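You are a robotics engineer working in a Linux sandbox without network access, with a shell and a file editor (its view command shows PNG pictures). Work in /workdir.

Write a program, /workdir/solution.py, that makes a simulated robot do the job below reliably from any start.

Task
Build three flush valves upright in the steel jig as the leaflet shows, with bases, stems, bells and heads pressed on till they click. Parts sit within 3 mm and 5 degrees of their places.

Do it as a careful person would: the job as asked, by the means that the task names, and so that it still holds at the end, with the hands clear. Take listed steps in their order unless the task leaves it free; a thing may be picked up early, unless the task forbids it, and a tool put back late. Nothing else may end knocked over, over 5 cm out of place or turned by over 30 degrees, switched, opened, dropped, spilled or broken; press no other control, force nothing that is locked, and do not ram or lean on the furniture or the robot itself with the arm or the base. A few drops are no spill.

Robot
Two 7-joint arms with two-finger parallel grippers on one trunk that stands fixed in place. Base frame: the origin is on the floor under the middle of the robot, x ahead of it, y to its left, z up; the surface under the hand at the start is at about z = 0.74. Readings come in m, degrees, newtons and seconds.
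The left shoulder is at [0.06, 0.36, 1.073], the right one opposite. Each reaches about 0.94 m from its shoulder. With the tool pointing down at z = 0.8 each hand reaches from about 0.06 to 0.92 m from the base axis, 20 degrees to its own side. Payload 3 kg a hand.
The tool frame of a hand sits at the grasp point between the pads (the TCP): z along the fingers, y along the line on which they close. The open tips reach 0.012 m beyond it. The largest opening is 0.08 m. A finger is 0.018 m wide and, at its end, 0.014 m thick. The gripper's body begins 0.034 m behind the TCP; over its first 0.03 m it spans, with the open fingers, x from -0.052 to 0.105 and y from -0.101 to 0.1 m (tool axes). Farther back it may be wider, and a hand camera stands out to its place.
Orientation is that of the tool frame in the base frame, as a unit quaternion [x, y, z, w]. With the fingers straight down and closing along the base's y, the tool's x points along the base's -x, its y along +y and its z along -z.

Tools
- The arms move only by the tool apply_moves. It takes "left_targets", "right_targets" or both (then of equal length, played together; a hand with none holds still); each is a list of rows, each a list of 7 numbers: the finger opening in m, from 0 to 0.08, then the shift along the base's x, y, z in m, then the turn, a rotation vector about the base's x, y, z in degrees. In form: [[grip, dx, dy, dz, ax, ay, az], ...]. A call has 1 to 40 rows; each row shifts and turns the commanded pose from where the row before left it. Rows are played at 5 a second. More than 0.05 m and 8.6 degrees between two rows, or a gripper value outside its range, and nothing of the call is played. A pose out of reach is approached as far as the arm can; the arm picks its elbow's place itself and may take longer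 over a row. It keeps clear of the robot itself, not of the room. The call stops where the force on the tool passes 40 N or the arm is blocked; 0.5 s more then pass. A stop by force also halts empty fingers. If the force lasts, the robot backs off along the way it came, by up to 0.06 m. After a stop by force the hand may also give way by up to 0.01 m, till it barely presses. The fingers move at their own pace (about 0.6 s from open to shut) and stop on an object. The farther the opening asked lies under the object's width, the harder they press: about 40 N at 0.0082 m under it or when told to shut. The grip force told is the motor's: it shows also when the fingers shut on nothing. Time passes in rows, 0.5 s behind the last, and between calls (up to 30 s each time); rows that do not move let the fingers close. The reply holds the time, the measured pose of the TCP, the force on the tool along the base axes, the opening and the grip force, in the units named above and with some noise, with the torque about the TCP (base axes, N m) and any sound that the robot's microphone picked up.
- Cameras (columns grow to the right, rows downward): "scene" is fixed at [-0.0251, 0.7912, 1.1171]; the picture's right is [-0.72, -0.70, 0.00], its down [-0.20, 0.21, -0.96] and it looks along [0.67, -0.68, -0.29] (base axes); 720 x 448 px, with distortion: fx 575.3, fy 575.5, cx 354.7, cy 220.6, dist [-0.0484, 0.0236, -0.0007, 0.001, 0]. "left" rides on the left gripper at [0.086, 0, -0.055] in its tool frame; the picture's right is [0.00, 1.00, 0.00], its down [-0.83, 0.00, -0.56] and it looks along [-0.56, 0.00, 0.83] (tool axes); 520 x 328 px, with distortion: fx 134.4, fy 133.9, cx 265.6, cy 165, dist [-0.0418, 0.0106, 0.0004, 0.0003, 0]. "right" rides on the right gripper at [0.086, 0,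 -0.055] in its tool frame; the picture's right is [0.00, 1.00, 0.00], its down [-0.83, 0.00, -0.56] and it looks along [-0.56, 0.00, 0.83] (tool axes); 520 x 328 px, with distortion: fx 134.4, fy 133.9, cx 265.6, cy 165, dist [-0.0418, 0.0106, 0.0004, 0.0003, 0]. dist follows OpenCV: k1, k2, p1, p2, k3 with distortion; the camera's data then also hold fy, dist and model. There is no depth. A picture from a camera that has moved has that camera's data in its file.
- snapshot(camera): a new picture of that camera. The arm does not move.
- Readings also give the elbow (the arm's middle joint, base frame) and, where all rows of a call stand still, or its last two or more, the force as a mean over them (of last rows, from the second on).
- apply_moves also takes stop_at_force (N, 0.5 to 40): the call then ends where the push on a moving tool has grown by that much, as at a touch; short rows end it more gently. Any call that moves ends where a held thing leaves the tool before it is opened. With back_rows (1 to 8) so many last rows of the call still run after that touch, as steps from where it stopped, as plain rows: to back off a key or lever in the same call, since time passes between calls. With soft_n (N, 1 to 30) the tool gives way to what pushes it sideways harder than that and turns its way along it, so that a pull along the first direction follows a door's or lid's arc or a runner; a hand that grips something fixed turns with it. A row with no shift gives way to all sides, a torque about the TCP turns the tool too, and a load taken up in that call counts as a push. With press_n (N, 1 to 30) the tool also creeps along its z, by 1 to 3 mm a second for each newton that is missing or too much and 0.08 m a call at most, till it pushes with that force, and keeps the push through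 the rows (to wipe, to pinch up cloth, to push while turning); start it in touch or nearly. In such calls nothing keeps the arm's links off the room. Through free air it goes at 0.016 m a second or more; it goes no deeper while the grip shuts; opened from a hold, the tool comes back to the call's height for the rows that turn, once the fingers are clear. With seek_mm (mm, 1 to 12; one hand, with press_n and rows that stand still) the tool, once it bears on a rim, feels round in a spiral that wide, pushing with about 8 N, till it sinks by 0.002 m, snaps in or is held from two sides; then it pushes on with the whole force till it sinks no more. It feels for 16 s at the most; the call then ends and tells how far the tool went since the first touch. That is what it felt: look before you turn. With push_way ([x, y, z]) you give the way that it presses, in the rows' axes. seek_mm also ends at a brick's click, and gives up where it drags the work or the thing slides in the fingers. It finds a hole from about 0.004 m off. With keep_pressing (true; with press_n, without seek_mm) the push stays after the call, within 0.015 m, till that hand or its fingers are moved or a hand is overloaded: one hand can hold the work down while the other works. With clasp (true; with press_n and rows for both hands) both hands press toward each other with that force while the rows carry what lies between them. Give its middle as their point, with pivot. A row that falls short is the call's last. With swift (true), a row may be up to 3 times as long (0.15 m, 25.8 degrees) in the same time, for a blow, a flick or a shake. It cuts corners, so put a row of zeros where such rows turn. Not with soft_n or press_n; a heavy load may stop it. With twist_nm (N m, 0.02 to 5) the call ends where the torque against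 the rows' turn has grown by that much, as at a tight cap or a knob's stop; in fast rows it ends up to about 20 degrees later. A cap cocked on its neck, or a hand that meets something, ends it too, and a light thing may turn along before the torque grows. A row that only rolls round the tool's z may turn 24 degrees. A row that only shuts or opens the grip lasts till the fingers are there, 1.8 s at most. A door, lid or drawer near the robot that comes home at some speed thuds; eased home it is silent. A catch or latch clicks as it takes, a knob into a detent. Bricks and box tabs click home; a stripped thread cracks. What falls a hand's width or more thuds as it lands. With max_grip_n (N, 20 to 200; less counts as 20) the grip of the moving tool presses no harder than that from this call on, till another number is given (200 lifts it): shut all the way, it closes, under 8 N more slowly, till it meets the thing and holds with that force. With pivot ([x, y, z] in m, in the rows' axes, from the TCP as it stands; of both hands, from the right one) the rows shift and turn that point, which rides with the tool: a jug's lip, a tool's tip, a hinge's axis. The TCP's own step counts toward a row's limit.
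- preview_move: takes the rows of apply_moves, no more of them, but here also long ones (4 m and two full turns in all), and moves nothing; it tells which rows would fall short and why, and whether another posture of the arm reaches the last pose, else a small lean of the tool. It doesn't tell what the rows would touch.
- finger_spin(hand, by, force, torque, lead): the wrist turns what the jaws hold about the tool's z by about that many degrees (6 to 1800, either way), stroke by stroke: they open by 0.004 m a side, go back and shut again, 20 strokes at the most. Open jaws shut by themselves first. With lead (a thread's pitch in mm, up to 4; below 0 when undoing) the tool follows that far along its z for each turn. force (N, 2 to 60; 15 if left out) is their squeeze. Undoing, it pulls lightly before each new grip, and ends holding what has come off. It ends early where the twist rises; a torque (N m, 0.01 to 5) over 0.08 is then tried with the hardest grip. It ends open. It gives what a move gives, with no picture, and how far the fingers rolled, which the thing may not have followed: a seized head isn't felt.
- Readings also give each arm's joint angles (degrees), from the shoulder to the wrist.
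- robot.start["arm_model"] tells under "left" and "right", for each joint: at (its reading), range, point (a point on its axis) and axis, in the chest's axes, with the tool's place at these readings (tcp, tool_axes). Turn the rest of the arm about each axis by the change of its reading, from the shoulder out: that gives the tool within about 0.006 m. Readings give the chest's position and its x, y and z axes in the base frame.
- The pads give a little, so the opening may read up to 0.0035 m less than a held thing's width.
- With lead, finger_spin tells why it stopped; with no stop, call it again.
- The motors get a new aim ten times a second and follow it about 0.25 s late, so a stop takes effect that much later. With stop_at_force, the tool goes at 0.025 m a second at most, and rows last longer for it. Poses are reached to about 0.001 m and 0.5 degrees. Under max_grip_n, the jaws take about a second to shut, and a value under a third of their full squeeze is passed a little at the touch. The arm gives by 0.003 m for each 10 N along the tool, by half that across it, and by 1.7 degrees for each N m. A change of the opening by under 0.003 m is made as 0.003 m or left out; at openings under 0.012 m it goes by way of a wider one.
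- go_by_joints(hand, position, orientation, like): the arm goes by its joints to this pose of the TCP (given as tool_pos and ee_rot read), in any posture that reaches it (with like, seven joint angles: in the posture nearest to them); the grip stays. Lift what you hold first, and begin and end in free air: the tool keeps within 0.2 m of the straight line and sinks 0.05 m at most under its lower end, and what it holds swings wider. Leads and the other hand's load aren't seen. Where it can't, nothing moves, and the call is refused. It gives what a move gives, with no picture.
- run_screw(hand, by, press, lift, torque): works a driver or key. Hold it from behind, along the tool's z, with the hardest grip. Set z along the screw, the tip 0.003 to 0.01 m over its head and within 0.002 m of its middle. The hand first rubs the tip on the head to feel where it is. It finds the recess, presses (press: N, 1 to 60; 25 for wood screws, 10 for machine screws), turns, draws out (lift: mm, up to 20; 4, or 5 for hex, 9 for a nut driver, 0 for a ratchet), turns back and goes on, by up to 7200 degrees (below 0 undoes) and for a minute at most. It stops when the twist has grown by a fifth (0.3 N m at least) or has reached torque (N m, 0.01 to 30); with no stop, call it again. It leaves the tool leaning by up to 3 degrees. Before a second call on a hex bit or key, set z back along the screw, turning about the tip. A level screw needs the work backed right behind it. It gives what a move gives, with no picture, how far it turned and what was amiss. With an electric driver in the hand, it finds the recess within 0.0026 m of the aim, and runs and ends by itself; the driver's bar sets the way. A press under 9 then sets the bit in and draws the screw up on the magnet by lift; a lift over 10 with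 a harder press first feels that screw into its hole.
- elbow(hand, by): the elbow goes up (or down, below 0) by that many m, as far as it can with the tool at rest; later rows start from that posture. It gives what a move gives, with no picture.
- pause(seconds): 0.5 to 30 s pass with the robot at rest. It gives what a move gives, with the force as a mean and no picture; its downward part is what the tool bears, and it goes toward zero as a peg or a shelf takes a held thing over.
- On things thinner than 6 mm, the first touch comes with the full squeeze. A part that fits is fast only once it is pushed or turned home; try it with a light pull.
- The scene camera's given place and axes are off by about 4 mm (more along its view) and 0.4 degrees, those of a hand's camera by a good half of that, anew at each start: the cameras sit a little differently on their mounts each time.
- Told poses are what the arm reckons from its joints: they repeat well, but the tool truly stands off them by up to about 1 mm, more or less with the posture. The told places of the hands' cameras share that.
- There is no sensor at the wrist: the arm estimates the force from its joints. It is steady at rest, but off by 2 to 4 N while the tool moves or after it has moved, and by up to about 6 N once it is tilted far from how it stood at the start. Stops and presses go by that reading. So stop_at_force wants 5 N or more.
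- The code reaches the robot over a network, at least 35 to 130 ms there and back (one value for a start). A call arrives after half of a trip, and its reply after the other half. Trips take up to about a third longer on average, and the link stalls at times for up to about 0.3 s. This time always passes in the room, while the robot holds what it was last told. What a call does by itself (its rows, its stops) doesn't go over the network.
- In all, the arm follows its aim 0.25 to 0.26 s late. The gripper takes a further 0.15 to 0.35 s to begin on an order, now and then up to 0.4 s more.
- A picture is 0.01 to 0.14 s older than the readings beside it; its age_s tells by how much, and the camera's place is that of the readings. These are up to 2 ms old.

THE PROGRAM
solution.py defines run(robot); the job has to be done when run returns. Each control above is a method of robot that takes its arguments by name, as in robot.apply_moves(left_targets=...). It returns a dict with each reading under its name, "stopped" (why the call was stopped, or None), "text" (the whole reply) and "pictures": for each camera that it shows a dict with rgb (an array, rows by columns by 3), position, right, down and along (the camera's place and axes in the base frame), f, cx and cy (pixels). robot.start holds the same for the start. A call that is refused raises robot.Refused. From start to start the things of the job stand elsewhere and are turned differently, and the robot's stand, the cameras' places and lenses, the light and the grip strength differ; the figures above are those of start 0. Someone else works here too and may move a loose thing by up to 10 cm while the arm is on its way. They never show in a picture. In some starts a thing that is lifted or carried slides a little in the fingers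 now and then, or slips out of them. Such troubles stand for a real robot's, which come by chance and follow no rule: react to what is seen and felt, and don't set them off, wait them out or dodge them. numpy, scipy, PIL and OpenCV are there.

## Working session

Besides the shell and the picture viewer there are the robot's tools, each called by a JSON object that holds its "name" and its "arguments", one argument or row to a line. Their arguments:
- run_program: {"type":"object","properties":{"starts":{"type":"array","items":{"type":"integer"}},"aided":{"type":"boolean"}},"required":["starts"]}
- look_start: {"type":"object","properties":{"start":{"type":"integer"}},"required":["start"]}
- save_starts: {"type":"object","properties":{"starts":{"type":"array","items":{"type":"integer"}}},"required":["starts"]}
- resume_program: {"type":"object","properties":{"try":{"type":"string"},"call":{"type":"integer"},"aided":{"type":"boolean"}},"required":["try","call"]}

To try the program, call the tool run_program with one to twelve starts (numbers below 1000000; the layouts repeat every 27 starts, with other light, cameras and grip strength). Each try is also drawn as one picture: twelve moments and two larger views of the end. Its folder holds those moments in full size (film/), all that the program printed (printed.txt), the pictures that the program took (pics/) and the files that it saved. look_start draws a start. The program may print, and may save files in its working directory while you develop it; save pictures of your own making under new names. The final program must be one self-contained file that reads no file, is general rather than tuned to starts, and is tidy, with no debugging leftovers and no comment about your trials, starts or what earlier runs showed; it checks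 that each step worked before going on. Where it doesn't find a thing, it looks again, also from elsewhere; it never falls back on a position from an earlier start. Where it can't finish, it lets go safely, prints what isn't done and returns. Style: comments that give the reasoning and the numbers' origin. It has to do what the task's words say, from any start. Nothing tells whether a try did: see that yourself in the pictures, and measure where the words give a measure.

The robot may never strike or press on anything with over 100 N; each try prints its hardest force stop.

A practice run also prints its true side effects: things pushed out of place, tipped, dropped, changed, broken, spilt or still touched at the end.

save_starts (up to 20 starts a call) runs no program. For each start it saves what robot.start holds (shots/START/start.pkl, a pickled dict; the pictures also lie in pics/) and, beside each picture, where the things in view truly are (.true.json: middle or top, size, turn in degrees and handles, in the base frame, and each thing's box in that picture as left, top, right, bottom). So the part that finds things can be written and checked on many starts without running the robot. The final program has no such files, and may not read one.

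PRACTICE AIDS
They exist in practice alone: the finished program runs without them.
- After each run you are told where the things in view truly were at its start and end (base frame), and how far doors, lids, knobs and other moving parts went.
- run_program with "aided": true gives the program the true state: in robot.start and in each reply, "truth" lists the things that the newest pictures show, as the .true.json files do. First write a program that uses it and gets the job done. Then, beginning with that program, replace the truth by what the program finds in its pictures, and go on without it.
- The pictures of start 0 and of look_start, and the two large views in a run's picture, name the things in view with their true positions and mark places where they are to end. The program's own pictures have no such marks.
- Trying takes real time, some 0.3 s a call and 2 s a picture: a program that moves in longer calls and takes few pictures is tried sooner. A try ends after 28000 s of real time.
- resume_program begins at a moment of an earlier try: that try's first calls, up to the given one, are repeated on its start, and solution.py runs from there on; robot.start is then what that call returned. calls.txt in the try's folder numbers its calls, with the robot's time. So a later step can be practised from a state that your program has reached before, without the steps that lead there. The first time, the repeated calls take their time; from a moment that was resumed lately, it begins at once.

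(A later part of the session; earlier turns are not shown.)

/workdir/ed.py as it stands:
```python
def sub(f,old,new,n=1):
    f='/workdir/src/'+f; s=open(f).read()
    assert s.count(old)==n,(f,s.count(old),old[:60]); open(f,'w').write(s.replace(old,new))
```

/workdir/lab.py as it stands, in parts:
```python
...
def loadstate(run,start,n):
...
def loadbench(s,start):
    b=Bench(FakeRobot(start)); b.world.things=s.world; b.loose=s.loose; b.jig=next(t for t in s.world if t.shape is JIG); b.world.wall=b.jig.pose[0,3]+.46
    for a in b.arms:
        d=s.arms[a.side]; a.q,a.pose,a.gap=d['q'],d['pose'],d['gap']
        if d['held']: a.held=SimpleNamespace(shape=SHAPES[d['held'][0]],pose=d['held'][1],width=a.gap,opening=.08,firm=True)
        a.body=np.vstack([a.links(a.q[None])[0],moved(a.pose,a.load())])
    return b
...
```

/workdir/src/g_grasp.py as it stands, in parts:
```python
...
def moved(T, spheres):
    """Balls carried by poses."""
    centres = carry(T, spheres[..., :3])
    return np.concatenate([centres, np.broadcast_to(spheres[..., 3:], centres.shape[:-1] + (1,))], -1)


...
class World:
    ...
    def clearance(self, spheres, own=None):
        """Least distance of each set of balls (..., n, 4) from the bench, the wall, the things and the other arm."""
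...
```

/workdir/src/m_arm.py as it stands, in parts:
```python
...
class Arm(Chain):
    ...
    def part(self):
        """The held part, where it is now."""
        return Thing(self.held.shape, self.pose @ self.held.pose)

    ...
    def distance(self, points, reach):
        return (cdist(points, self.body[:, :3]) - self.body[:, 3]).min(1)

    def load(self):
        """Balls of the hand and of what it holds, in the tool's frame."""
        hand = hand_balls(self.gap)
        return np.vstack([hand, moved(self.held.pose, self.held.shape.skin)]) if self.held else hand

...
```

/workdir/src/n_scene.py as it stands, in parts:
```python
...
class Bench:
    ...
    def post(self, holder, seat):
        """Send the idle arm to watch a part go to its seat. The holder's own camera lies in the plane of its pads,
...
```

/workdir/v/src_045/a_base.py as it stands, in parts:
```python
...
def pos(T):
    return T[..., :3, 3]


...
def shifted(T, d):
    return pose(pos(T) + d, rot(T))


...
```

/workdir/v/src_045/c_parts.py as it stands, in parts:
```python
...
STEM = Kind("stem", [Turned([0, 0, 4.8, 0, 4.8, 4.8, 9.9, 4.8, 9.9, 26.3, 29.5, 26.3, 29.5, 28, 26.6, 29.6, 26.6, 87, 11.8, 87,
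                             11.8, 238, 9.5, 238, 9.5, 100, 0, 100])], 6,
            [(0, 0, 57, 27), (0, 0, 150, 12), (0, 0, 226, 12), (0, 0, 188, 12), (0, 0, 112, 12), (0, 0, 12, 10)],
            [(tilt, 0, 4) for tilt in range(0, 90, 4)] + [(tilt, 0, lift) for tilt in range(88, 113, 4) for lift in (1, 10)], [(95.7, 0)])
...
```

```bash
cd /workdir; cat devtail.py; ls runs/048_start241 | grep -v jpg | tr '\n' ' '; cat src/g_grasp.py
```

```text
import time, pickle
np.set_printoptions(precision=1,suppress=True,linewidth=220)
DEV=SimpleNamespace(t0=time.time(),n=0,truth=[],clock=0,log=open('log.txt','w'),calls=0,reply={},tries='',bench=None)
_run=run
_bi=Bench.__init__
def _binit(self,robot): _bi(self,robot); DEV.bench=self
Bench.__init__=_binit
def run(robot):
    def wrap(name):
        f=getattr(robot,name)
        def g(**k):
            DEV.calls+=1
            try: r=f(**k)
            except robot.Refused as e: DEV.calls-=1; note('REFUSED',name,str(e)[:100],np.array(k.get('position',0))*1e3,np.array(k.get('like',0))); raise
            t=r.get('truth')
            if t: DEV.truth=t['things'] if isinstance(t,dict) else t
            if name!='snapshot': DEV.reply=r; DEV.clock=r.get('clock',0)
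            h=[x for x in r['text'].split('\n') if 'heard' in x]
            if h: note('HEARD',name[:5],h[0][6:])
            if r['stopped'] and 'changed by as much' not in r['stopped']: note('STOPPED',name,r['stopped'][:200])
            return r
        setattr(robot,name,g)
    for n in('snapshot','apply_moves','go_by_joints','pause'): wrap(n)
    DEV.robot=robot
    try: _run(robot)
    except Exception:
        import traceback; print(traceback.format_exc()[-700:]); note('CRASH',traceback.format_exc())
    note('end','real %d s'%(time.time()-DEV.t0),'cpu %d'%time.process_time(),mem())
def terr(t):
    c=[x for x in DEV.truth if t.shape.name in x['name']]
    if not c: return ''
    x=min(c,key=lambda x:norm(t.middle-x['centre'])); return 'err%s/%d'%((t.middle-x['centre'])*1e3,x['tilt']) if norm(t.middle-x['centre'])<.1 else ''
def draw(view,things,k=1.5):
    im=cv2.resize(view.rgb[:,:,::-1],None,fx=k,fy=k,interpolation=cv2.INTER_CUBIC)
    for t in things:
        for v,p,tg in visible_edges(t,[view],things+[a.hand for a in DEV.bench.arms if a.held]):
            P=carry(t.pose,p);o,s,*_=view.measure(P,tg@rot(t.pose).T,2*MM)
            for u,oo,ss in zip(view.project(P)[1],o,s):
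                cv2.circle(im,tuple(np.round(((u+.5)*k-.5)*16).astype(int)),12,(0,255,0) if abs(oo)<1 and ss>1.2 else (0,0,255),-1,cv2.LINE_AA,4)
    return im
def state(views=(),things=(),**more):
    b=DEV.bench; T=lambda t:(t.shape.name,t.pose)
    return dict(world=[T(t) for t in b.world.things],loose=[T(t) for t in b.loose],things=[T(t) for t in things],truth=DEV.truth,call=DEV.calls,
      arms={a.side:dict(q=a.q,pose=a.pose,gap=a.gap,held=a.held and T(a.held),error=a.mount.error,expected=a.mount.expected,doubt=a.mount.doubt,bench=np.median(a.mount.bench)) for a in b.arms},
      views=[dict(told=v.told,focal=v.focal,centre=v.centre,dist=v.dist,png=cv2.imencode('.png',v.rgb)[1],open=np.packbits(v.open),error=v.mount.error,bench=np.median(v.mount.bench)) for v in views],**more)
def save(tag,views,things,show=-1,**more):
    DEV.n+=1; cv2.imwrite('d%03d_%s.jpg'%(DEV.n,tag),draw(views[show],things)); pickle.dump(state(views,things,**more),open('s%03d.pkl'%DEV.n,'wb')); return '#%d'%DEV.n
def delta(A,B,R=np.eye(3)): return np.r_[(pos(A)-pos(B))@R*1e3,np.degrees(rotvec(rot(A)@rot(B).T))@R]
def gd(h):
    T=inv(h.grip); return '%s h%d p%d%s'%(h.arm.side,T[2,3]*1e3,-np.sign(T[2,0]+1e-9)*angle(-Z,axis(T)),'E'*int(abs(T[2,1])>.5))
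def sup(t): return 'sup %.2f/%d'%(t.support,t.seen)
def unspun(t,ref): return pose(pos(t.pose),frame(axis(t.pose),axis(ref,0))) if t.shape.round else t.pose
def note(tag,*a):
    if tag=='survey':
        b=a[0]; out=[(t.shape.name,round(float(t.support),2)) for t in b.loose if t.support<.5],len(b.loose),mem(),'jig',pos(b.jig.pose)[:2]*1e3,*[(x.mount.error-x.mount.expected)*[1e3,1e3,1e3,57,57,57] for x in b.arms]
    elif tag=='plan':
        p,arr=a; pickle.dump(state(),open('plan%04d.pkl'%DEV.calls,'wb'))
        out=('none',) if p is None else ('-----',p.part.shape.name,gd(p.pick),'cost %.1f'%p.cost,'' if arr else 'ASIDE to %s'%(p.place.part.middle[:2]*1e3),p.part.middle*1e3,'call %d real %d s'%(DEV.calls,time.time()-DEV.t0))
    elif tag=='seen':
        job,part,views,planned,latest,count=a
        out=save(tag,views,[part],prior=planned),part.shape.name,'sup %.2f %.2f/%d'%(part.support,latest,count),delta(unspun(part,planned),planned),terr(part),DEV.tries
    elif tag=='grip':
        arm,part,T=a; out='gap %.1f'%(arm.gap*1e3),arm.squeeze,delta(arm.pose,T),arm.force
    elif tag=='tries':
        best,t=a
        alt=[x for x in t if apart(x.shape,x.pose,best.pose)>.002 and (x is t[0] or x.support>best.support-.04)]
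        DEV.tries='L '*(best is not t[0])+' '.join('%s%.2f@%d'%('*'*(x is t[0]),x.support,apart(x.shape,x.pose,best.pose)*1e3) for x in alt[:3]); return
    elif tag=='held':
        arm,part,views=a; out=save(tag,views,[part],prior=arm.part.pose),part.shape.name,sup(part),delta(inv(arm.pose)@unspun(part,arm.part.pose),arm.held.pose),terr(part),DEV.tries,'W'*(len(views)-1)
    elif tag=='sight':
        arm,seen,part,views,shift=a; out=sup(seen),shift[:2]*1e3,terr(seen),'| held',delta(inv(arm.pose)@part.pose,arm.held.pose),terr(part),*[(v.mount.error-v.mount.expected)[:3]*1e3 for v in views[1:]]
    elif tag in('above','touch','press'):
        arm,seat=a; P=arm.pose@arm.held.pose; out=arm.held.shape.name,(pos(P)-pos(seat))*1e3,'F',arm.force,'STOP' if DEV.reply['stopped'] else ''
    elif tag=='placed':
        arm,part,views,seat=a; out=save(tag,views,[part],prior=seat),part.shape.name,sup(part),delta(unspun(part,seat),seat),terr(part)
    elif tag=='inspect':
        part,views,off=a; out=save(tag,views,[part]),part.shape.name,sup(part),off*1e3,'tilt %.1f'%angle(axis(part.pose),Z),terr(part)
    elif tag=='head':
        part,views,seat=a; out=save(tag,views,[part]),sup(part),delta(part.pose,seat),terr(part),DEV.tries
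    elif tag=='post':
        arm,h=a; out=('parked',) if arm.parked else ('dist %d'%(norm(pos(arm.pose@CAMERA)-pos(h.part.pose))*1e3),'along %.2f'%dot(unit(pos(arm.pose@CAMERA)-pos(h.part.pose)),axis(h.pose,1)))
    elif tag=='furniture':
        t,probe=a; out=t.shape.name,sup(probe),delta(probe.pose,t.pose)[[0,1,5]]
    elif tag=='check':
        part,probe,views=a
        if probe.support>.5 and apart(part.shape,part.pose,probe.pose)<.003: return
        out=part.shape.name,sup(probe),'moved %.1f'%(apart(part.shape,part.pose,probe.pose)*1e3),terr(probe)
    elif tag=='found':
        part,=a; out=part.shape.name,sup(part),part.middle*1e3,'tilt %d'%angle(axis(part.pose),Z),terr(part)
    elif tag=='review':
        found,views,point=a
        if not DEV.bench.lacking(): return
        best=max(found,key=lambda t:t.support,default=None); v=(best and nearest(views,best.middle,1)) or views
        out=save(tag,views,[best] if best else [],views.index(v[0]),point=point),point[:2]*1e3,'need %.2f'%(.72*views[0].mount.clarity),' '.join('%s%.2f'%(t.shape.name[:2],t.support) for t in found)
    elif tag=='trouble':
        job,t=a; pickle.dump(state(),open('trouble%04d.pkl'%DEV.calls,'wb')); out='TROUBLE',t,'call',DEV.calls,pos(job.arm.pose)*1e3
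    else: out=a
    print('%d'%DEV.clock,tag,*out,file=DEV.log,flush=True)

_travel=Arm.travel
def _travel2(arm,world,goal,T):
    h=arm.held
    if h and not hasattr(h,'tested'):
        h.tested=1
        if not hasattr(DEV,'rng'): DEV.rng=np.random.default_rng(int(np.sum(arm.robot.start['pictures']['left']['rgb']))); DEV.drops={}
        name=h.shape.name
        if DEV.rng.random()<INJECT.get(name,0) and DEV.drops.get(name,0)<INJECT.get('max',2):
            DEV.drops[name]=DEV.drops.get(name,0)+1
            stops=[arm.q]+(route(arm,world,arm.q,goal,arm.load(),5) or [goal]); f=min(1,DEV.rng.uniform(.45,1.1))*(len(stops)-1)
            for q in stops[1:int(f)+1]: arm.hop(q)
            if f%1: arm.hop(stops[int(f)]+(stops[int(f)+1]-stops[int(f)])*(f%1))
            note('INJECT',name,'f %.2f'%(f/(len(stops)-1)),arm.part.middle*1e3)
            DEV.robot.apply_moves(**{arm.side+'_targets':[[min(.08,arm.gap+.01),0,0,0,0,0,0]]*3}); arm.rows(np.zeros((4,6)))
            note('INJECT held on')
    return _travel(arm,world,goal,T)
Arm.travel=_travel2
calls.txt film film.png log.txt pics plan0075.pkl plan0110.pkl plan0143.pkl plan0179.pkl plan0215.pkl plan0251.pkl plan0287.pkl plan0324.pkl plan0363.pkl plan0400.pkl printed.txt s001.pkl s002.pkl s003.pkl s004.pkl s005.pkl s006.pkl s007.pkl s008.pkl s009.pkl s010.pkl s011.pkl s012.pkl s013.pkl s014.pkl s015.pkl s016.pkl s017.pkl s018.pkl s019.pkl s020.pkl s021.pkl s022.pkl s023.pkl s024.pkl s025.pkl s026.pkl s027.pkl s028.pkl s029.pkl s030.pkl s031.pkl s032.pkl s033.pkl s034.pkl s035.pkl s036.pkl s037.pkl s038.pkl s039.pkl s040.pkl s041.pkl s042.pkl s043.pkl s044.pkl s045.pkl s046.pkl s047.pkl s048.pkl s049.pkl s050.pkl s051.pkl s052.pkl s053.pkl s054.pkl solution.py # ----------------------------------------------------------------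 the hand and its grasps

def balls(xs, ys, zs, radius):
    return [(*centre, radius) for centre in itertools.product(xs, ys, zs)]


# The gripper without its fingers as balls (x, y, z, radius in mm, tool axes): palm, sides, camera, its strut, wrist.
PALM = np.array(balls((-11, 11), np.linspace(-93, 93, 15), [-44], 8) + balls([0], np.linspace(-79, 79, 9), [-60], 22)
                + balls([0], np.linspace(-76, 76, 7), [-86], 27) + balls((-13, 13), (-95, 95), (-60, -80, -100), 9)
                + balls([-36], [0], (-61, -73), 18) + [(94, 0, -68, 20), (75, 0, -82, 13), (57, 0, -91, 12), (40, 0, -97, 12)]
                + [(0, -95, -120, 16), (0, 58, -133, 34)] + balls([0], [0], (-130, -165, -200), 48)) * MM
FINGER = np.array(balls((-4.5, 4.5), (4.5, 9.5), (7.5, -3), 4.5) + [(0, 13, -15, 10), (0, 15, -28, 12)]) * MM
PALM_GAP = 3 * MM                               # kept between the gripper's body and anything else


def hand_balls(gap):
    """The whole gripper at an opening, or at each of many."""
    finger = FINGER + np.multiply.outer(gap, [0, 0.5, 0, 0])[..., None, :]
    palm = np.broadcast_to(PALM + [0, 0, 0, PALM_GAP], np.shape(gap) + PALM.shape)
    return np.concatenate([palm, finger, finger * [1, -1, 1, 1]], -2)


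def moved(T, spheres):
    """Balls carried by poses."""
    centres = carry(T, spheres[..., :3])
    return np.concatenate([centres, np.broadcast_to(spheres[..., 3:], centres.shape[:-1] + (1,))], -1)


def grasp(width, height, pitch, cost, short=0, spin=0, x=0, play=18, roll=0):
    """The tool in a part's frame. Pitch 0 comes from the top; above 0 the camera is on the side of the foot.

    The TCP stays `short` mm before the point (x, 0, height), so that the palm clears a thick part."""
    R = turn(Z, spin) @ turn(Y, -pitch) @ DOWN @ turn(Z, roll)
    return pose((np.array([x, 0, height]) - short * R[:, 2]) * MM, R), width * MM, cost, min((width + play) * MM, OPEN)


def both(*pitches):
    return sorted({sign * pitch for pitch in pitches for sign in (-1, 1)})


def grasp_table(kind, grasps):
    """Those of the grasps that keep the palm off the part itself."""
    T, width, cost, opening = map(np.array, zip(*grasps))
    palm = moved(T, PALM)
    free = (kind.distance(palm[..., :3], True) - palm[..., 3]).min(1) > 2 * MM
    return SimpleNamespace(pose=T[free], width=width[free], cost=cost[free], opening=opening[free])


GRASPS = {kind: grasp_table(kind, grasps) for kind, grasps in {
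    # Flat parts are pinched by the rim with the very tips, so that they can be let go close above their seats.
    # The slanting grasps are for one that leans on something; those above 0 show it to the camera nearly edge-on.
    WASHER: [grasp(64, 13, 0, 0)] + [grasp(64, 3, p, 1 + abs(p) / 50 + 3 * (p > 0), 8) for p in both(20, 40, 60)],
    SEAL: [grasp(58, 10.5, 0, 0), grasp(58, 12.7, 0, 1)] + [grasp(58, 2, p, 1 + abs(p) / 50 + 3 * (p > 0), 8) for p in both(20, 40, 60)],
    # A base is held by its top ring, the fingers against the flange; by its tail or its cage's edge only to lay it elsewhere.
    BASE: [grasp(67, 89, 0, 0)] + [grasp(67, 85, p, 2, 4) for p in both(90)] + [grasp(67, 85, p, 2.5, 7) for p in both(78)]
          + [grasp(46, 22, p, 4) for p in both(75, 90, 105, 120, 140, 160)] + [grasp(32, 67, 90, 5, 37, roll=roll) for roll in (-90, 90)],
    STEM: [grasp(24, 214, 0, 0.2)]
          + [grasp(24, h, p, 0.3 + abs(h - 115) / 130 + short / 12, short) for h in range(102, 230, 18) for short in (1, 6)
             for p in both(30, 45, 60, 75, 90, 105, 120, 135)]
          + [grasp(54, h, p, 0.3 + (short - 2) / 8, short) for h in (44, 58, 72) for short in (2, 8) for p in both(45, 60, 75, 90, 105, 120, 135)]
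          + [grasp(61, 56, 90, 2, 27, play=14, roll=roll) for roll in (-90, 90)],       # by the float's end faces, to fetch it from afar
    BELL: [grasp(67, 94, p, abs(p) / 100) for p in both(0, 20, 40)]
          + [grasp(67, h, p, abs(h - 75) / 100, 6) for h in (45, 60, 75, 88) for p in both(60, 67, 75, 82, 90, 105, 120)],
    # A head is held by its sleeve beside the loop; one that lies on its side, across sleeve and loop or by its ends.
    HEAD: [grasp(31, h, p, abs(p) / 60 + abs(s) / 60 + (h - 17) / 6, 0, s + flip)
           for h in (17, 22) for p in both(0, 20, 40) for s in both(0, 30) for flip in (0, 180)]
          + [grasp(62, 15, p, 2, short, s, 16) for p in both(45, 60, 75, 90) for s in both(74, 106) for short in (3.5, 6)]
          + [grasp(28, 15, 90, 3, 1, s, roll=roll) for s in both(74, 106) for roll in (-90, 90)],
}.items()}


class World:
    """Everything that a hand must keep clear of."""

    def __init__(self):
        self.things, self.arms, self.floor, self.wall = [Thing(BODY, pose(TABLE * Z))], [], TABLE, np.inf
        self.shunned = []                       # tool poses that led to trouble

    def without(self, *things):
        other = copy.copy(self)
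        other.things = [thing for thing in self.things if thing not in things]
        return other

    def including(self, *things):
        other = copy.copy(self)
        other.things = self.things + list(things)
        return other

    def clearance(self, spheres, own=None):
        """Least distance of each set of balls (..., n, 4) from the bench, the wall, the things and the other arm."""
        points, radii = spheres[..., :3].reshape(-1, 3), spheres[..., 3].ravel()
        d = np.minimum(points[:, 2] - self.floor, self.wall - points[:, 0])
        squares = dot(points, points)
        bodies = [(t.middle, t.shape.radius, t) for t in self.things] + [(*arm.bounds(), arm) for arm in self.arms if arm is not own]
        for middle, radius, body in bodies:
            near = np.flatnonzero(squares - points @ (2 * middle) + middle @ middle < (radius + radii + 0.04) ** 2)
            if len(near):
                d[near] = np.minimum(d[near], body.distance(points[near], radii[near] + 0.04))
        return np.minimum((d - radii).reshape(spheres.shape[:-1]).min(-1), 0.04)
```

```bash
cd /workdir; export OMP_NUM_THREADS=1 OPENBLAS_NUM_THREADS=1; cat > t52.py <<'E'
from lab import *
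import resource,tracemalloc
s=loadstate(48,241,54); b=loadbench(s,241)
holder=next(a for a in b.arms if a.held)
seat=b.seat(STEM,0)
holder.pose=shifted(holder.pose,pos(seat)+[0,0,.06]-pos(holder.part.pose))
def mem(tag):
    print(tag,'now %d peak %d rss %d'%(*[x/1e6 for x in tracemalloc.get_traced_memory()],resource.getrusage(0).ru_maxrss/1024),flush=True); tracemalloc.reset_peak()
tracemalloc.start(); mem('start')
print(len(STEM.dots),len(STEM.dots[::19]),len(holder.load()))
def reach(world,poses):
    mem('before reach'); arm=next(a for a in b.arms if a is not holder); world.clearance(moved(poses,arm.load()),arm); mem('clear')
for a in b.arms: a.reach=reach
t=time.time(); b.post(holder,seat); mem('post'); print(time.time()-t)
E
python t52.py; cat src/n_scene.py | sed -n 1,116p
```

```text
start now 0 peak 0 rss 169
274 15 202
before reach now 0 peak 19 rss 169
clear now 0 peak 779 rss 909
post now 0 peak 0 rss 909
0.8794162273406982
# ---------------------------------------------------------------- knowing the bench

# For each kind, in mm: the height of its foot above the bench when home; how far above that it is let go, since the
# fingers reach no deeper; where on the way down it first meets its seat; where its push fit begins; and the squeeze.
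Seat = namedtuple("Seat", "height drop entry fit squeeze")
SEATS = {kind: Seat(*np.array(numbers) * MM) for kind, numbers in {
    WASHER: (58, 7, 7, 0, 3), BASE: (15.5, 0, 50, 5, 20), SEAL: (70, 35, 35, 0, 3),
    STEM: (69, 0, 6, 6, 20), BELL: (91, 0, 218, 12, 20), HEAD: (279.5, 0, 29, 19, 20)}.items()}
UNDER = {SEAL: BASE, STEM: BASE, BELL: STEM, HEAD: STEM}        # what a part goes into or onto, if not the jig

# Survey poses: x and y from the jig, yaw of the hand. Differing yaws let the fit tell a camera's own error from the scene.
SURVEY = {"right": [(-0.2, -0.35, 0), (0, -0.55, 0), (0.15, -0.52, 90), (0.22, -0.33, 90), (0.22, -0.33, 170), (-0.05, -0.3, 60),
                    (0.02, -0.32, 0), (0.2, -0.42, 0), (0.15, -0.25, -60), (-0.1, -0.15, -90), (0.02, -0.1, 0)],
          "left": [(-0.08, 0.34, 0), (0.1, 0.34, 0), (0.05, 0.25, -90), (0.05, 0.2, 30), (-0.05, 0.05, 0)]}
FURNITURE = {"right": [(RIGHT_MAT, (-0.018, -0.32)), (LEAFLET, (0.165, 0)), (TRAY, (0.222, -0.66))], "left": [(LEFT_MAT, (-0.021, 0.32))]}
SEARCH = [(x, y, 0) for x in (-0.05, 0.25) for y in (0, -0.3, 0.3, -0.6, 0.6)]      # from the jig; they cover the bench


class Bench:
    """Where everything is, and the looking that keeps this true."""

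    def __init__(self, robot):
        self.robot, self.world = robot, World()
        self.arms = self.world.arms = [Arm(robot, "left"), Arm(robot, "right")]
        self.jig, self.loose, self.built, self.refuted, self.lost = None, [], {}, [], set()

    # ------------------------------------------------------------ bookkeeping

    def add(self, part):
        self.loose.append(part)
        self.world.things.append(part)

    def remove(self, part):
        self.loose.remove(part)
        self.world.things.remove(part)

    def doubt(self, part):
        self.remove(part)
        self.refuted.append(part)

    def install(self, kind, socket):
        self.built[kind, socket] = Thing(kind, self.seat(kind, socket))
        self.world.things.append(self.built[kind, socket])

    def lacking(self):
        """How many parts of each kind are unaccounted for, the large kinds first."""
        known = [thing.shape for thing in self.world.things + [arm.held for arm in self.arms if arm.held]]
        return {kind: 3 - known.count(kind) for kind in (BELL, STEM, BASE, SEAL, WASHER, HEAD) if known.count(kind) < 3}

    def doubts(self, part):
        """How often such a part was thought to lie just there, and could not be had."""
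        return sum(part.shape is ghost.shape and apart(part.shape, part.pose, ghost.pose) < 0.008 for ghost in self.refuted)

    def trust(self, part):
        """A found part's support, less where little of it shows or it has proved false before."""
        return part.support * part.seen / (part.seen + 30) - 0.06 * self.doubts(part)

    def seat(self, kind, socket):
        """Where a part belongs, with a head's loop pointing right along the jig."""
        return self.jig.pose @ pose([0, socket * MM, SEATS[kind].height], turn(Z, -90))

    def under(self, kind, socket):
        return self.built.get((UNDER.get(kind), socket), self.jig)

    def in_the_way(self, kind, socket):
        """The loose parts that one of this kind would meet on its way down to a seat, the nearest first."""
        seat = self.seat(kind, socket)
        swept = carry(seat, kind.dots[::2]) + np.multiply.outer(np.arange(0, SEATS[kind].entry + 0.02, 0.008), Z)[:, None]
        return sorted((part for part in self.loose if part.distance(swept).min() < MM), key=lambda part: norm((part.middle - pos(seat))[:2]))

    def open_sockets(self, kind):
        """The sockets that are ready for a part of this kind, those farthest from its mat first."""
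        earlier = KINDS[:KINDS.index(kind)]
        order = SOCKETS if kind in (STEM, BELL, HEAD) else SOCKETS[::-1]
        return [s for s in order if (kind, s) not in self.built and all((other, s) in self.built for other in earlier)]

    def spots(self, centre, half, step=0.007, margin=0):
        """Grid points on the bench, which reaches from 0.24 m before the jig to the wall, and 0.8 m to its sides."""
        spots = grid(centre, half, step)
        x, y, _ = (spots - pos(self.jig.pose)).T
        return spots[(x > margin - 0.24) & (x < 0.46 - margin) & (np.abs(y) < 0.8 - margin)]

    def planner(self):
        return Planner(self.world, self.loose, self.spots(pos(self.jig.pose), (0.45, 0.8), 0.03, 0.055))

    # ------------------------------------------------------------ placing the cameras

    def use(self, arm):
        """Park the other arm. If this one is in its way, this one makes room first."""
        for other in self.arms:
            if other is not arm and not other.parked:
                try:
                    other.go_home(self.world)
                except Hindrance:
                    if not arm.in_free_air(self.world):
                        raise
                    arm.go_home(self.world)
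                    other.go_home(self.world)

    def looks(self, arm, places, height):
        """Pictures from above these points, each with the hand at a yaw; from higher up or nearer where that must be."""
        self.use(arm)
        for point, yaw in places:
            reach = (point - arm.points[0]) * [1, 1, 0]
            point = (arm.points[0] + reach * min(1, 0.76 / norm(reach))) * [1, 1, 0]
            if arm.reach(self.world, pose(point + np.outer(np.arange(height, 1.2, 0.03), Z), turn(Z, yaw) @ DOWN)):
                yield arm.look()

    def look_around(self, point, distance, height, count=2, yaws=(-60, 50, 0, 110, -120, 170)):
        """Pictures of a point from several sides, by the arm that is at work if it is about as near as the other."""
        arm = min(self.arms, key=lambda arm: norm(arm.points[0] - point) + 0.12 * arm.parked)
        views = list(itertools.islice(self.looks(arm, [(point - distance * turn(Z, yaw) @ X, yaw) for yaw in yaws], height), count))
        if len(views) < 2:
            raise Hindrance("the hand finds no place to look from")
        return views
```

```bash
cd /workdir; export OMP_NUM_THREADS=1 OPENBLAS_NUM_THREADS=1; python - <<'E'
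from ed import sub
sub('m_arm.py','''        return (cdist(points, self.body[:, :3]) - self.body[:, 3]).min(1)
''','''        batches = np.array_split(points, len(points) // 1000 + 1)           # to spare memory
        return np.concatenate([(cdist(batch, self.body[:, :3]) - self.body[:, 3]).min(1) for batch in batches])
''')
E
python t52.py; cat ev.sh; ./ev.sh 48 239 | cut -c1-200 | tail -60; cat runs/048_start239/printed.txt
```

```text
start now 0 peak 0 rss 169
274 15 202
before reach now 0 peak 4 rss 169
clear now 0 peak 24 rss 169
post now 0 peak 0 rss 169
0.33585262298583984
#!/bin/bash
# ev.sh RUN START FROM TO : main events
grep -E " (INJECT|found|plan|TROUBLE|inspect|placed|STOPPED|HEARD) " runs/$(printf %03d $1)_start$2/log.txt | grep -vE "snap$|left the tool|slipped" | awk -v a=${3:-0} -v b=${4:-99999} '$1>=a && $1<=b' | sed 's/ real [0-9]* s//;s/plan ----- /P /;s/trouble TROUBLE/T/;s/  */ /g' | cut -c1-${5:-120}
140 P washer right h13 p0 cost 0.7 [616.7 183.9 758.6] call 78
196 inspect #6 washer sup 0.70/102 [-0.2 0.2 -0.2] tilt 0.0 err[ 0.2 -0.7 0.4]/0
196 P washer left h13 p0 cost 1.0 [616.7 280.6 759.3] call 118
247 inspect #12 washer sup 0.66/101 [ 0.9 -0. -0.8] tilt 0.0 err[ 0. 0.5 -0.5]/0
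247 P washer left h13 p0 cost 0.5 [616.6 377.1 759.2] call 158
293 inspect #18 washer sup 0.65/100 [0.2 0.6 0.1] tilt 0.0 err[0.2 0.2 0. ]/0
293 P base left h86 p-77 cost 4.0 [824.5 377.4 788.6] call 196
343 P base left h89 p0 cost 0.7 [824.8 280.6 788.5] call 232
388 P base left h88 p0 cost 0.6 [825. 183.8 788.4] call 267
432 P seal left h9 p-19 cost 2.5 [718.7 183.7 759.6] call 304
488 inspect #40 seal sup 0.75/57 [-0.2 0.4 0. ] tilt 0.0 err[ 0.8 -0.1 -0.4]/0
488 P seal left h10 p0 cost 0.9 [718.5 280.7 759.6] call 344
542 inspect #46 seal sup 0.67/49 [ 0.4 -0.5 -0. ] tilt 0.0 err[-0.7 0.9 -0.6]/0
542 P seal left h10 p0 cost 0.3 [718.4 377.4 759.9] call 386
586 inspect #52 seal sup 0.64/57 [ 0.6 -0.8 0.3] tilt 0.0 err[ 0.6 0.3 -0.2]/0
586 P stem right h120 p59 cost 1.2 [ 831.4 -262.7 865.6] call 422
666 P stem right h56 p-90E cost 4.3 ASIDE to [ 666.4 -615.9] [ 874.1 -514.7 763.1] call 468
711 placed #63 stem sup 0.75/122 [ 8.7 6.9 1.3 -0.3 -0.1 1.6] err[ 0.9 -0.3 0.2]/96
711 P stem right h58 p-74 cost 1.4 [ 672.9 -611.3 764.2] call 498
774 P bell right h93 p0 cost 0.3 ASIDE to [ 620. -629.5] [ 719.3 -262.7 805.9] call 541
790 T the bell is not where it was call 546 [ 719.8 -262.7 913.4]
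818 found bell sup 0.81/469 [ 666.1 -272.1 805.4] tilt 0 err[ 0.1 -0.1 0.4]/0
818 plan none
890 found stem sup 0.64/723 [ 980.3 -279.1 846.2] tilt 27 err[ 0.3 -0.1 -1.8]/27
890 plan none
1368 found stem sup 0.62/731 [ 980.3 -279.3 845.5] tilt 26 err[ 0.3 -0.3 -2.5]/27
1368 P bell right h74 p-90 cost 0.9 [ 705. -525. 778.4] call 826
1425 P bell right h75 p-82 cost 0.7 [ 719.2 -359.9 805.9] call 861
1482 P head left h16 p0 cost 0.8 [ 598.5 -104.9 755.2] call 895
1541 P head right h17 p0 cost 0.8 [ 609.1 -366.6 761. ] call 934
Not this time: the bell is not where it was.
Valve 3 from the left lacks its stem, bell, head.
```

```bash
cd /workdir; cat src/p_job.py
```

```text
# ---------------------------------------------------------------- the job

FIRM = 4                                        # N; a grip reads up to 2 N on nothing, and over 6 N on a rigid part
RETRIES = [0 * X, 0 * X, *turn(Z, [90, 270, 30, 210, 150, 330]) @ X * 3 * MM]        # offsets for a part that won't go in; seats forgive 2 mm


class Job:
    """Takes the parts to their seats, checks each step, and recovers from what goes wrong."""

    def __init__(self, robot):
        self.bench = Bench(robot)
        self.world, self.arm = self.bench.world, self.bench.arms[0]
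        self.heading = None                     # the hold that the hand is on its way to
        self.remarks = []

    # ------------------------------------------------------------ taking

    def approach(self, hold):
        """Bring the open hand to where its straight way to a hold begins."""
        self.arm, self.heading = hold.arm, hold
        self.bench.use(hold.arm)
        hold.arm.fingers(hold.opening)
        hold.arm.travel(self.world, hold.empty.q, hold.empty.poses[-1])

    def home_in(self, part, hold):
        """Come near a part, looking at it on the way. Returns the tool pose that suits where it really lies."""
        arm, kind, known = self.arm, part.shape, self.world.without(part).things
        planned, views, stops, motion = Thing(kind, part.pose), [], hold.empty.poses[::-1], np.eye(4)
        for T in stops + [shifted(hold.pose, 0.04 * unit(pos(stops[-1]) - pos(hold.pose)))]:
            if views and arm.feel(motion @ T, 14, 0.012):
                raise Trouble(f"the hand met something on the way to the {kind.name}")
            views.append(arm.look())
            seen = level(refind(planned, views, known, at_rest(planned)))
            latest, count = support(seen, visible_edges(seen, views[-1:], known))
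            note("seen", self, seen, views, planned.pose, latest, count)
            if seen.seen > 25:
                part.pose = pose(pos(seen.pose), frame(axis(seen.pose), axis(planned.pose, 0))) if kind.round else seen.pose
            motion = part.pose @ inv(planned.pose)
            astray = norm(pos(motion @ hold.pose) - pos(hold.pose)) > 0.007 or norm(rotvec(rot(motion))) > np.radians(12)
            if count > 25 and (latest < 0.25 or seen.support < (0.45 if astray else 0.3) or not colour_suits(seen, views[-1:])):
                self.refute(part, "is not where it was")
            if astray:
                self.heading = None
                raise Hindrance(f"the {kind.name} lies otherwise than planned for")
        return motion @ hold.pose

    def close_on(self, part, hold, T):
        """Feel the way to the tool pose T and grip. Tells whether the part is between the fingers."""
        arm = self.arm
        if part.shape is BASE and angle(axis(T), -axis(part.pose)) < 5:
            # The ring is only 8 mm high. The tips feel for the flange below it, and stay just clear: they lengthen as they shut.
            arm.feel(shifted(T, -0.003 * axis(T)), 7)
            arm.fingers(hold.width + 0.005)
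            arm.feel(shifted(T, 0.005 * axis(T)), 6, 0.002)
            T = shifted(T, np.clip(dot(pos(arm.pose) - pos(T), axis(T)) - 1.2 * MM, -1.5 * MM, 3 * MM) * axis(T))
        touched = arm.feel(T, 7)
        if norm(pos(arm.pose) - pos(T)) > 0.004:
            touched = arm.feel(T, 10)
        if norm(pos(arm.pose) - pos(T)) > 0.004:
            raise Trouble(f"the fingers met something on the way to the {part.shape.name}")
        if not touched:
            arm.settle(T)
        for _ in range(3):
            arm.fingers(hold.width - SEATS[part.shape].squeeze)
            arm.rows(np.zeros((2, 6)))
            note("grip", arm, part, T)
            excess = arm.gap - hold.width + MM                  # the pads give by about 1 mm
            if -0.004 < excess < 0.003 and arm.squeeze > FIRM:
                return True
            if part.shape is WASHER and excess < 0:             # off its peg it gives under 0.25 N a mm, so only a picture can tell
                arm.fingers(arm.grip - 0.003)
                return True
            arm.fingers(hold.opening)
            if excess < 0:
                break
            arm.rows([np.r_[1.5 * MM * (axis(part.pose) if part.shape is BASE else Z), 0, 0, 0]])      # a tip has caught a flange or a holder
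        return False

    def refute(self, part, reason):
        self.bench.doubt(part)
        raise Trouble(f"the {part.shape.name} {reason}")

    def wedged(self, part):
        """Whether the gripped part goes through the tray's wall and bears the tray with it. A part weighs under 1 N.

        The trial lift ends with a step down, as the grip did, since the force reading depends on the last move."""
        arm, spine = self.arm, carry(part.pose, np.linspace(0 * Z, part.shape.high[2] * Z, 120))
        if not any(thing.shape is TRAY and thing.distance(spine).min() < MM for thing in self.world.things):
            return False
        rest, T = arm.force[2], arm.pose
        for height in (0.02, 0.015):
            arm.line(shifted(T, height * Z), 0.005)
        weight = rest - arm.force[2]
        arm.line(T, 0.005)
        note("weight", weight)
        return weight > 2

    def take(self, part, hold):
        """Grip a part and lift it into free air."""
        self.approach(hold)
        if not self.close_on(part, hold, self.home_in(part, hold)):
            self.refute(part, "did not come between the fingers")
        arm, shift, self.heading = self.arm, pos(self.arm.pose) - pos(hold.pose), None
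        if self.wedged(part):
            self.bench.loose.remove(part)       # from now on just a thing to keep clear of
            self.remarks.append(f"A {part.shape.name} is wedged in the tray's wall, and was left there.")
            self.let_go(hold.opening)
            raise Hindrance(f"the {part.shape.name} does not come free")
        self.bench.remove(part)
        arm.held = SimpleNamespace(shape=part.shape, pose=inv(arm.pose) @ part.pose, width=arm.gap, opening=hold.opening,
                                   firm=arm.squeeze > FIRM)
        turned = rot(arm.pose)
        for T in hold.lifting.poses:
            arm.line(pose(pos(T) + shift, turned), 0.012)

    def measure(self):
        """See how the part sits in the fingers, also with the other arm if that is watching. Returns the pictures."""
        arm = self.arm
        views = [arm.look()] + [other.look() for other in self.bench.arms if other is not arm and not other.parked]
        known, doubt = self.world.things + [arm.hand], in_hand(arm.part, arm.pose)
        part = refind(arm.part, views, known, doubt)
        for wider in (3, 8) * arm.held.firm:    # it may have swung far round
            if part.support < 0.3 and (other := refind(arm.part, views, known, doubt / wider ** 2)).support > part.support + 0.15:
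                part = other
        note("held", arm, part, views)
        if not arm.held.firm and (part.support < 0.2 or not colour_suits(part, views[:1])):
            arm.held = None
            raise Trouble(f"the {part.shape.name} is not in the fingers")
        arm.held.pose = inv(arm.pose) @ part.pose
        return views

    # ------------------------------------------------------------ putting

    def bring(self, place, watched=False):
        """Carry the part to above its place; if it has slid in the fingers, by a way that suits that."""
        arm, goal, arrived = self.arm, place.part.pose, False
        for _ in range(6):
            self.measure()
            if apart(arm.held.shape, arm.held.pose, place.grip) > 0.008:
                self.bench.use(arm)
                place, arrived = self.bench.planner().place_held(arm, [goal]), False
                if place is None:
                    break
            if arrived:
                arm.line(shifted(self.aim(goal), self.height_over(goal) * Z), 0.01)
                return
            self.heading, arrived = place, True
            arm.travel(self.world, place.lowering.q, place.lowering.poses[-1])
            if watched:
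                self.bench.post(arm, goal)
        raise Hindrance(f"the {arm.held.shape.name} has slid too far in the fingers")

    def aim(self, goal):
        """The tool pose that brings the held part to the goal; a round part keeps its spin."""
        held = self.arm.held
        if held.shape.round:
            goal = pose(pos(goal), frame(axis(goal), axis(self.arm.part.pose, 0)))
        return goal @ inv(held.pose)

    def height_over(self, goal):
        return pos(self.arm.part.pose)[2] - pos(goal)[2]

    def sight(self, socket):
        """The held part's seat as the pictures show it beside the part, so that the arm's and the cameras' errors cancel."""
        views = self.measure()
        arm, part = self.arm, self.arm.part
        seat, under = self.bench.seat(part.shape, socket), self.bench.under(part.shape, socket)
        seen, lean = Thing(under.shape, under.pose), 0.5 if under.shape is STEM else 0.01       # a stem stands loose in its base
        for view in views[1:]:
            view.mount = view.mount.loosened()
        fit([part, seen], views, self.world.without(under).things + [part, seen, arm.hand], (4, 3, 2, 2),
            [in_hand(part, arm.pose), doubt_of((1.2, 1.2, 0.1), (lean, lean, 0.01))], [view.mount for view in views[1:]])
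        mouth = pos(seat) + SEATS[part.shape].entry * Z
        shift = carry(seen.pose @ inv(under.pose), mouth[None])[0] - mouth
        note("sight", arm, seen, part, views, shift)
        arm.held.pose = inv(arm.pose) @ part.pose
        return shifted(seat, shift * (seen.support > 0.25))

    def descend(self, goal, enough):
        """Down by feel till the part is within `enough` of the goal's height, or blocked. Tells which."""
        arm = self.arm
        for _ in range(6):
            before = self.height_over(goal)
            arm.feel(shifted(arm.pose, -(before + 0.006) * Z), 8, 0.005 if before > 0.04 else 0.002)
            note("touch", arm, goal)
            if self.height_over(goal) < enough:
                return True
            if self.height_over(goal) > before - MM:
                break
        return False

    def press(self, seat, clicks):
        """Push harder and harder till it clicks. The fits take up to 25 N, the reading is off by up to 6 N,
        and the arm gives by up to 0.8 mm a newton."""
        arm, rest = self.arm, self.arm.force[2]
        for newtons in (27, 33, 36):
            if arm.clicks > clicks:
                break
            arm.line(shifted(arm.pose, -(self.height_over(seat) + 0.028) * Z), 0.0012,
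                     stop_at_force=float(np.clip(newtons - arm.force[2], 10, 39)), may_stop=True)
            note("press", arm, seat)
            for _ in range(4):
                if (push := arm.force[2] - rest) > 4:
                    arm.rows([[0, 0, push * 0.4 * MM, 0, 0, 0]])
        if arm.clicks > clicks and self.height_over(seat) > 0.004:      # the robot has backed off, and lifted the valve
            self.descend(seat, 0.004)

    def insert(self, socket):
        """Lower the held part into its seat, and press it till it clicks if it is one that does."""
        arm, kind = self.arm, self.arm.held.shape
        spec, seat, clicks = SEATS[kind], self.bench.seat(kind, socket), arm.clicks
        height = spec.entry + 0.005
        arm.line(shifted(self.aim(seat), height * Z), 0.01)
        for attempt, offset in enumerate(RETRIES):
            if attempt == 1 and kind is not STEM:
                self.bench.post(arm, seat)
            seat = self.sight(socket)
            above = shifted(self.aim(seat), offset + height * Z)
            if angle(axis(above), axis(arm.pose)) > 0.4 or angle(axis(above, 0), axis(arm.pose, 0)) > 0.4 or norm(pos(above) - pos(arm.pose)) > 0.002:
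                arm.feel(above, 15)
            arm.settle(above, pos(arm.held.pose))
            note("above", arm, seat)
            if self.descend(seat, spec.drop + spec.fit + 0.002):
                if not spec.fit:
                    return
                self.press(seat, clicks)
            if arm.clicks > clicks:
                return
            height = self.height_over(seat) + 0.008
            arm.line(shifted(arm.pose, 0.008 * Z), 0.003)
        if kind is HEAD and arm.gap > 0.05:     # it was taken lying on its side, and its ends have been mistaken
            arm.held.pose = arm.held.pose @ TURNED_OVER
        raise Trouble(f"the {kind.name} does not go home")

    def withdraw(self, *things, over=TABLE):
        """Back the hand out into free air, past these things too."""
        arm = self.arm
        load = moved(arm.held.pose, arm.held.shape.skin) if arm.held else None
        leads = [[0.02 * Z], [0.03 * unit(Z - axis(arm.pose))]] if arm.held else empty_leads(arm.pose)
        way = way_out(arm, self.world.including(*things), arm.pose, arm.q, arm.gap, leads, load, True, over)
        if way is None:
            arm.feel(shifted(arm.pose, 0.06 * unit(Z - axis(arm.pose) * (not arm.held))), 15)
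        for T in way.poses if way else ():
            arm.line(T, 0.012)

    def let_go(self, opening):
        """Open the fingers and back out."""
        parts, self.arm.held, self.heading = [self.arm.part] if self.arm.held else [], None, None
        self.arm.fingers(opening)
        with contextlib.suppress(Hindrance):
            self.bench.use(self.arm)
        self.withdraw(*parts)

    def set_down(self, place):
        """Put the held part on the bench, and see where it comes to rest."""
        arm, goal = self.arm, place.part.pose
        self.bring(place)
        arm.line(shifted(self.aim(goal), 0.012 * Z), 0.01)
        self.descend(goal, 0.004)
        part = Thing(arm.held.shape, shifted(arm.part.pose, (TABLE - carry(arm.part.pose, arm.held.shape.dots)[:, 2].min()) * Z))
        held, release = arm.held, arm.pose
        self.let_go(held.opening)
        for _ in range(5):
            views = [arm.look()]
            seen = level(refind(level(part), views, self.world.things, at_rest(part)))
            note("placed", arm, seen, views, part.pose)
            if self.clings(held, views, seen.support):          # hung just over the bench, it is drawn off by its own weight
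                arm.feel(shifted(release, 0.004 * Z))
                arm.call(arm.robot.pause, seconds=30)
                self.withdraw(part)
            elif seen.support > 0.35 and colour_suits(seen, views):
                return self.bench.add(seen)
            else:
                break
        raise Trouble(f"the {part.shape.name} is not where it was put")

    def clings(self, held, views, rival):
        """Whether a part that was let go shows on one of the open fingers, and more clearly than where it was put."""
        arm = self.arm
        parts = [Thing(held.shape, shifted(arm.pose @ held.pose, side * (arm.gap - held.width) / 2 * axis(arm.pose, 1))) for side in (-1, 1)]
        return any(refind(part, views, self.world.things, in_hand(part, arm.pose)).support > max(0.4, rival + 0.15) for part in parts)

    def fix(self, place, socket):
        """Seat the held part and let go. A click shows that it is home; a ring is looked at."""
        kind, opening = self.arm.held.shape, self.arm.held.opening
        self.bring(place, kind is STEM)         # a stem's pin has the least play, and is far from the fingers
        clicks = self.arm.clicks
        try:
            self.insert(socket)
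        except Trouble:
            if not SEATS[kind].fit or self.arm.clicks == clicks:        # what has clicked must never be lifted again
                raise
        if SEATS[kind].fit:
            self.bench.install(kind, socket)
        self.let_go(opening)
        if not SEATS[kind].fit:
            self.bench.inspect(kind, socket)
        if (kind, socket) not in self.bench.built:
            raise (Trouble if kind in self.bench.lacking() else Hindrance)(f"the {kind.name} has missed its seat")

    def turn_head(self, head, degrees):
        """Turn a head that is already on, by its sleeve."""
        world = self.bench.planner().world.without(head)
        options = sorted((hold for arm in self.bench.arms for hold in holds(arm, world, HEAD, head.pose)), key=lambda hold: hold.cost)
        hold = next((hold for hold in options if hold.empty), None)
        if hold:
            self.approach(hold)
            for T in hold.empty.poses[-2::-1]:
                hold.arm.line(T, 0.012)
            if self.close_on(head, hold, hold.pose):
                hold.arm.line(about(pos(head.pose), pose(0 * Z, turn(Z, degrees))) @ hold.arm.pose)
            self.let_go(hold.opening)

    def true_up(self, socket):
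        """Look at a finished valve. Its head shows whether it stands right; a loop that points astray is turned."""
        head, seat = self.bench.built[HEAD, socket], self.bench.seat(HEAD, socket)
        for last in (False, False, True):
            views = self.bench.look_around(pos(seat) + 0.02 * axis(seat, 0), -0.03, 1.1)
            seen = refind(Thing(HEAD, seat), views, self.world.without(head).things, doubt_of((2, 2, 1), (1, 1, 10), lever=pos(seat) - head.middle))
            astray = np.degrees(rotvec(rot(seen.pose) @ rot(seat).T)[2])
            note("head", seen, views, seat)
            if seen.support < 0.3 or abs(astray) < 2.5 or last:
                break
            head.pose = seen.pose
            self.turn_head(head, -astray)
        if seen.support < 0.3 or abs(astray) > 5 or norm(pos(seen.pose) - pos(seat)) > 0.004:
            self.remarks.append(f"Valve {SOCKETS.index(socket) + 1} from the left does not look right.")

    # ------------------------------------------------------------ the order of work

    def advance(self, kind, socket):
        """Make one move towards seating a part of this kind. False if there is none to make."""
        bench, seat = self.bench, self.bench.seat(kind, socket)
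        for part in bench.in_the_way(kind, socket)[:1]:
            if part.shape is kind and not SEATS[kind].fit and norm((part.middle - pos(seat))[:2]) < 0.012:     # a ring may have fallen home by itself
                bench.remove(part)
                bench.inspect(kind, socket)
        if (kind, socket) in bench.built or kind in bench.lacking().keys() - bench.lost:
            return True
        parts = bench.in_the_way(kind, socket)[:1] or [part for part in bench.loose if part.shape is kind]
        if parts and parts[0].shape is not kind:
            move, arrives = bench.planner().aside(parts[0]), False
        else:
            move, arrives = bench.planner().towards(parts, shifted(seat, SEATS[kind].drop * Z))
        note("plan", move, arrives)
        if move:
            self.take(move.part, move.pick)
            if arrives:
                self.fix(move.place, socket)
            else:
                self.set_down(move.place)
        return bool(move)

    def recover(self, look):
        """Free the hand, and look at the place again if something may have moved."""
        arm, point = self.arm, pos(self.arm.pose)
        if self.heading:
            self.world.shunned.append(self.heading.pose)
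        self.heading = None
        with contextlib.suppress(Hindrance):
            self.bench.use(arm)
        if arm.held:
            self.withdraw()
            self.bench.use(arm)
            self.measure()
            planner = self.bench.planner()
            place = planner.place_held(arm, free_places(arm.held.shape, planner.world, planner.spots, arm))
            if place is None:
                raise Trouble(f"there is no place to put the {arm.held.shape.name} down")
            self.set_down(place)
        elif arm.grip < arm.gap + 0.004:
            arm.fingers(arm.gap + 0.012)
        self.withdraw(over=0.98 if look else TABLE)
        if look:
            self.bench.search(point)

    def attempt(self, step):
        """Do a step, and clear up after it if it fails. Returns what the step does, or None."""
        try:
            return step()
        except Trouble as trouble:
            print(f"Not this time: {trouble}.")
            note("trouble", self, trouble)
            look = not isinstance(trouble, Hindrance)
        for _ in range(3):
            try:
                return self.recover(look)
            except Trouble as trouble:
                print(f"While clearing up: {trouble}.")
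                note("trouble", self, trouble)
                look = True
        raise Trouble("the hand can't be freed")

    def build(self):
        """The leaflet's steps in their order: three washers, three bases, three seals, three stems, three bells, three heads."""
        bench = self.bench
        for kind in KINDS:
            effort = dict.fromkeys(bench.open_sockets(kind), 0)         # moves spent on each socket; one is the rule
            while sockets := [socket for socket in bench.open_sockets(kind) if effort[socket] < 12]:
                if bench.lacking().keys() - bench.lost:
                    self.attempt(functools.partial(bench.search, pos(bench.jig.pose)))
                socket = min(sockets, key=lambda socket: effort[socket] // 6)
                stuck = self.attempt(functools.partial(self.advance, kind, socket)) is False
                effort[socket] += 6 if stuck else 1
                if stuck:
                    self.world.shunned.clear()
                    bench.lost.discard(kind)
                    for part in [part for part in bench.loose if part.shape is kind]:       # it may lie otherwise, or not be there at all
                        if part in bench.loose:
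                            bench.doubt(part)
                            self.attempt(functools.partial(bench.search, part.middle))
        for socket in SOCKETS:
            if (HEAD, socket) in bench.built:
                self.attempt(functools.partial(self.true_up, socket))

    def finish(self):
        """Leave the hands empty and clear, and say what is not done."""
        with contextlib.suppress(Trouble):
            if self.arm.held:
                self.arm.feel(shifted(self.arm.pose, (TABLE - pos(self.arm.pose)[2]) * Z), 6)
                self.let_go(self.arm.held.opening)
        for arm in self.bench.arms:
            with contextlib.suppress(Trouble):
                self.bench.use(arm)
        for number, socket in enumerate(SOCKETS, 1):
            if undone := [kind.name for kind in KINDS if (kind, socket) not in self.bench.built]:
                self.remarks.append(f"Valve {number} from the left lacks its {', '.join(undone)}.")
        print("\n".join(self.remarks) or "All three valves are built.")


def run(robot):
    job = Job(robot)
    try:
        job.bench.survey()
        note("survey", job.bench)
        job.build()
    except Trouble as trouble:
        print(f"Giving up: {trouble}.")
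    job.finish()
```

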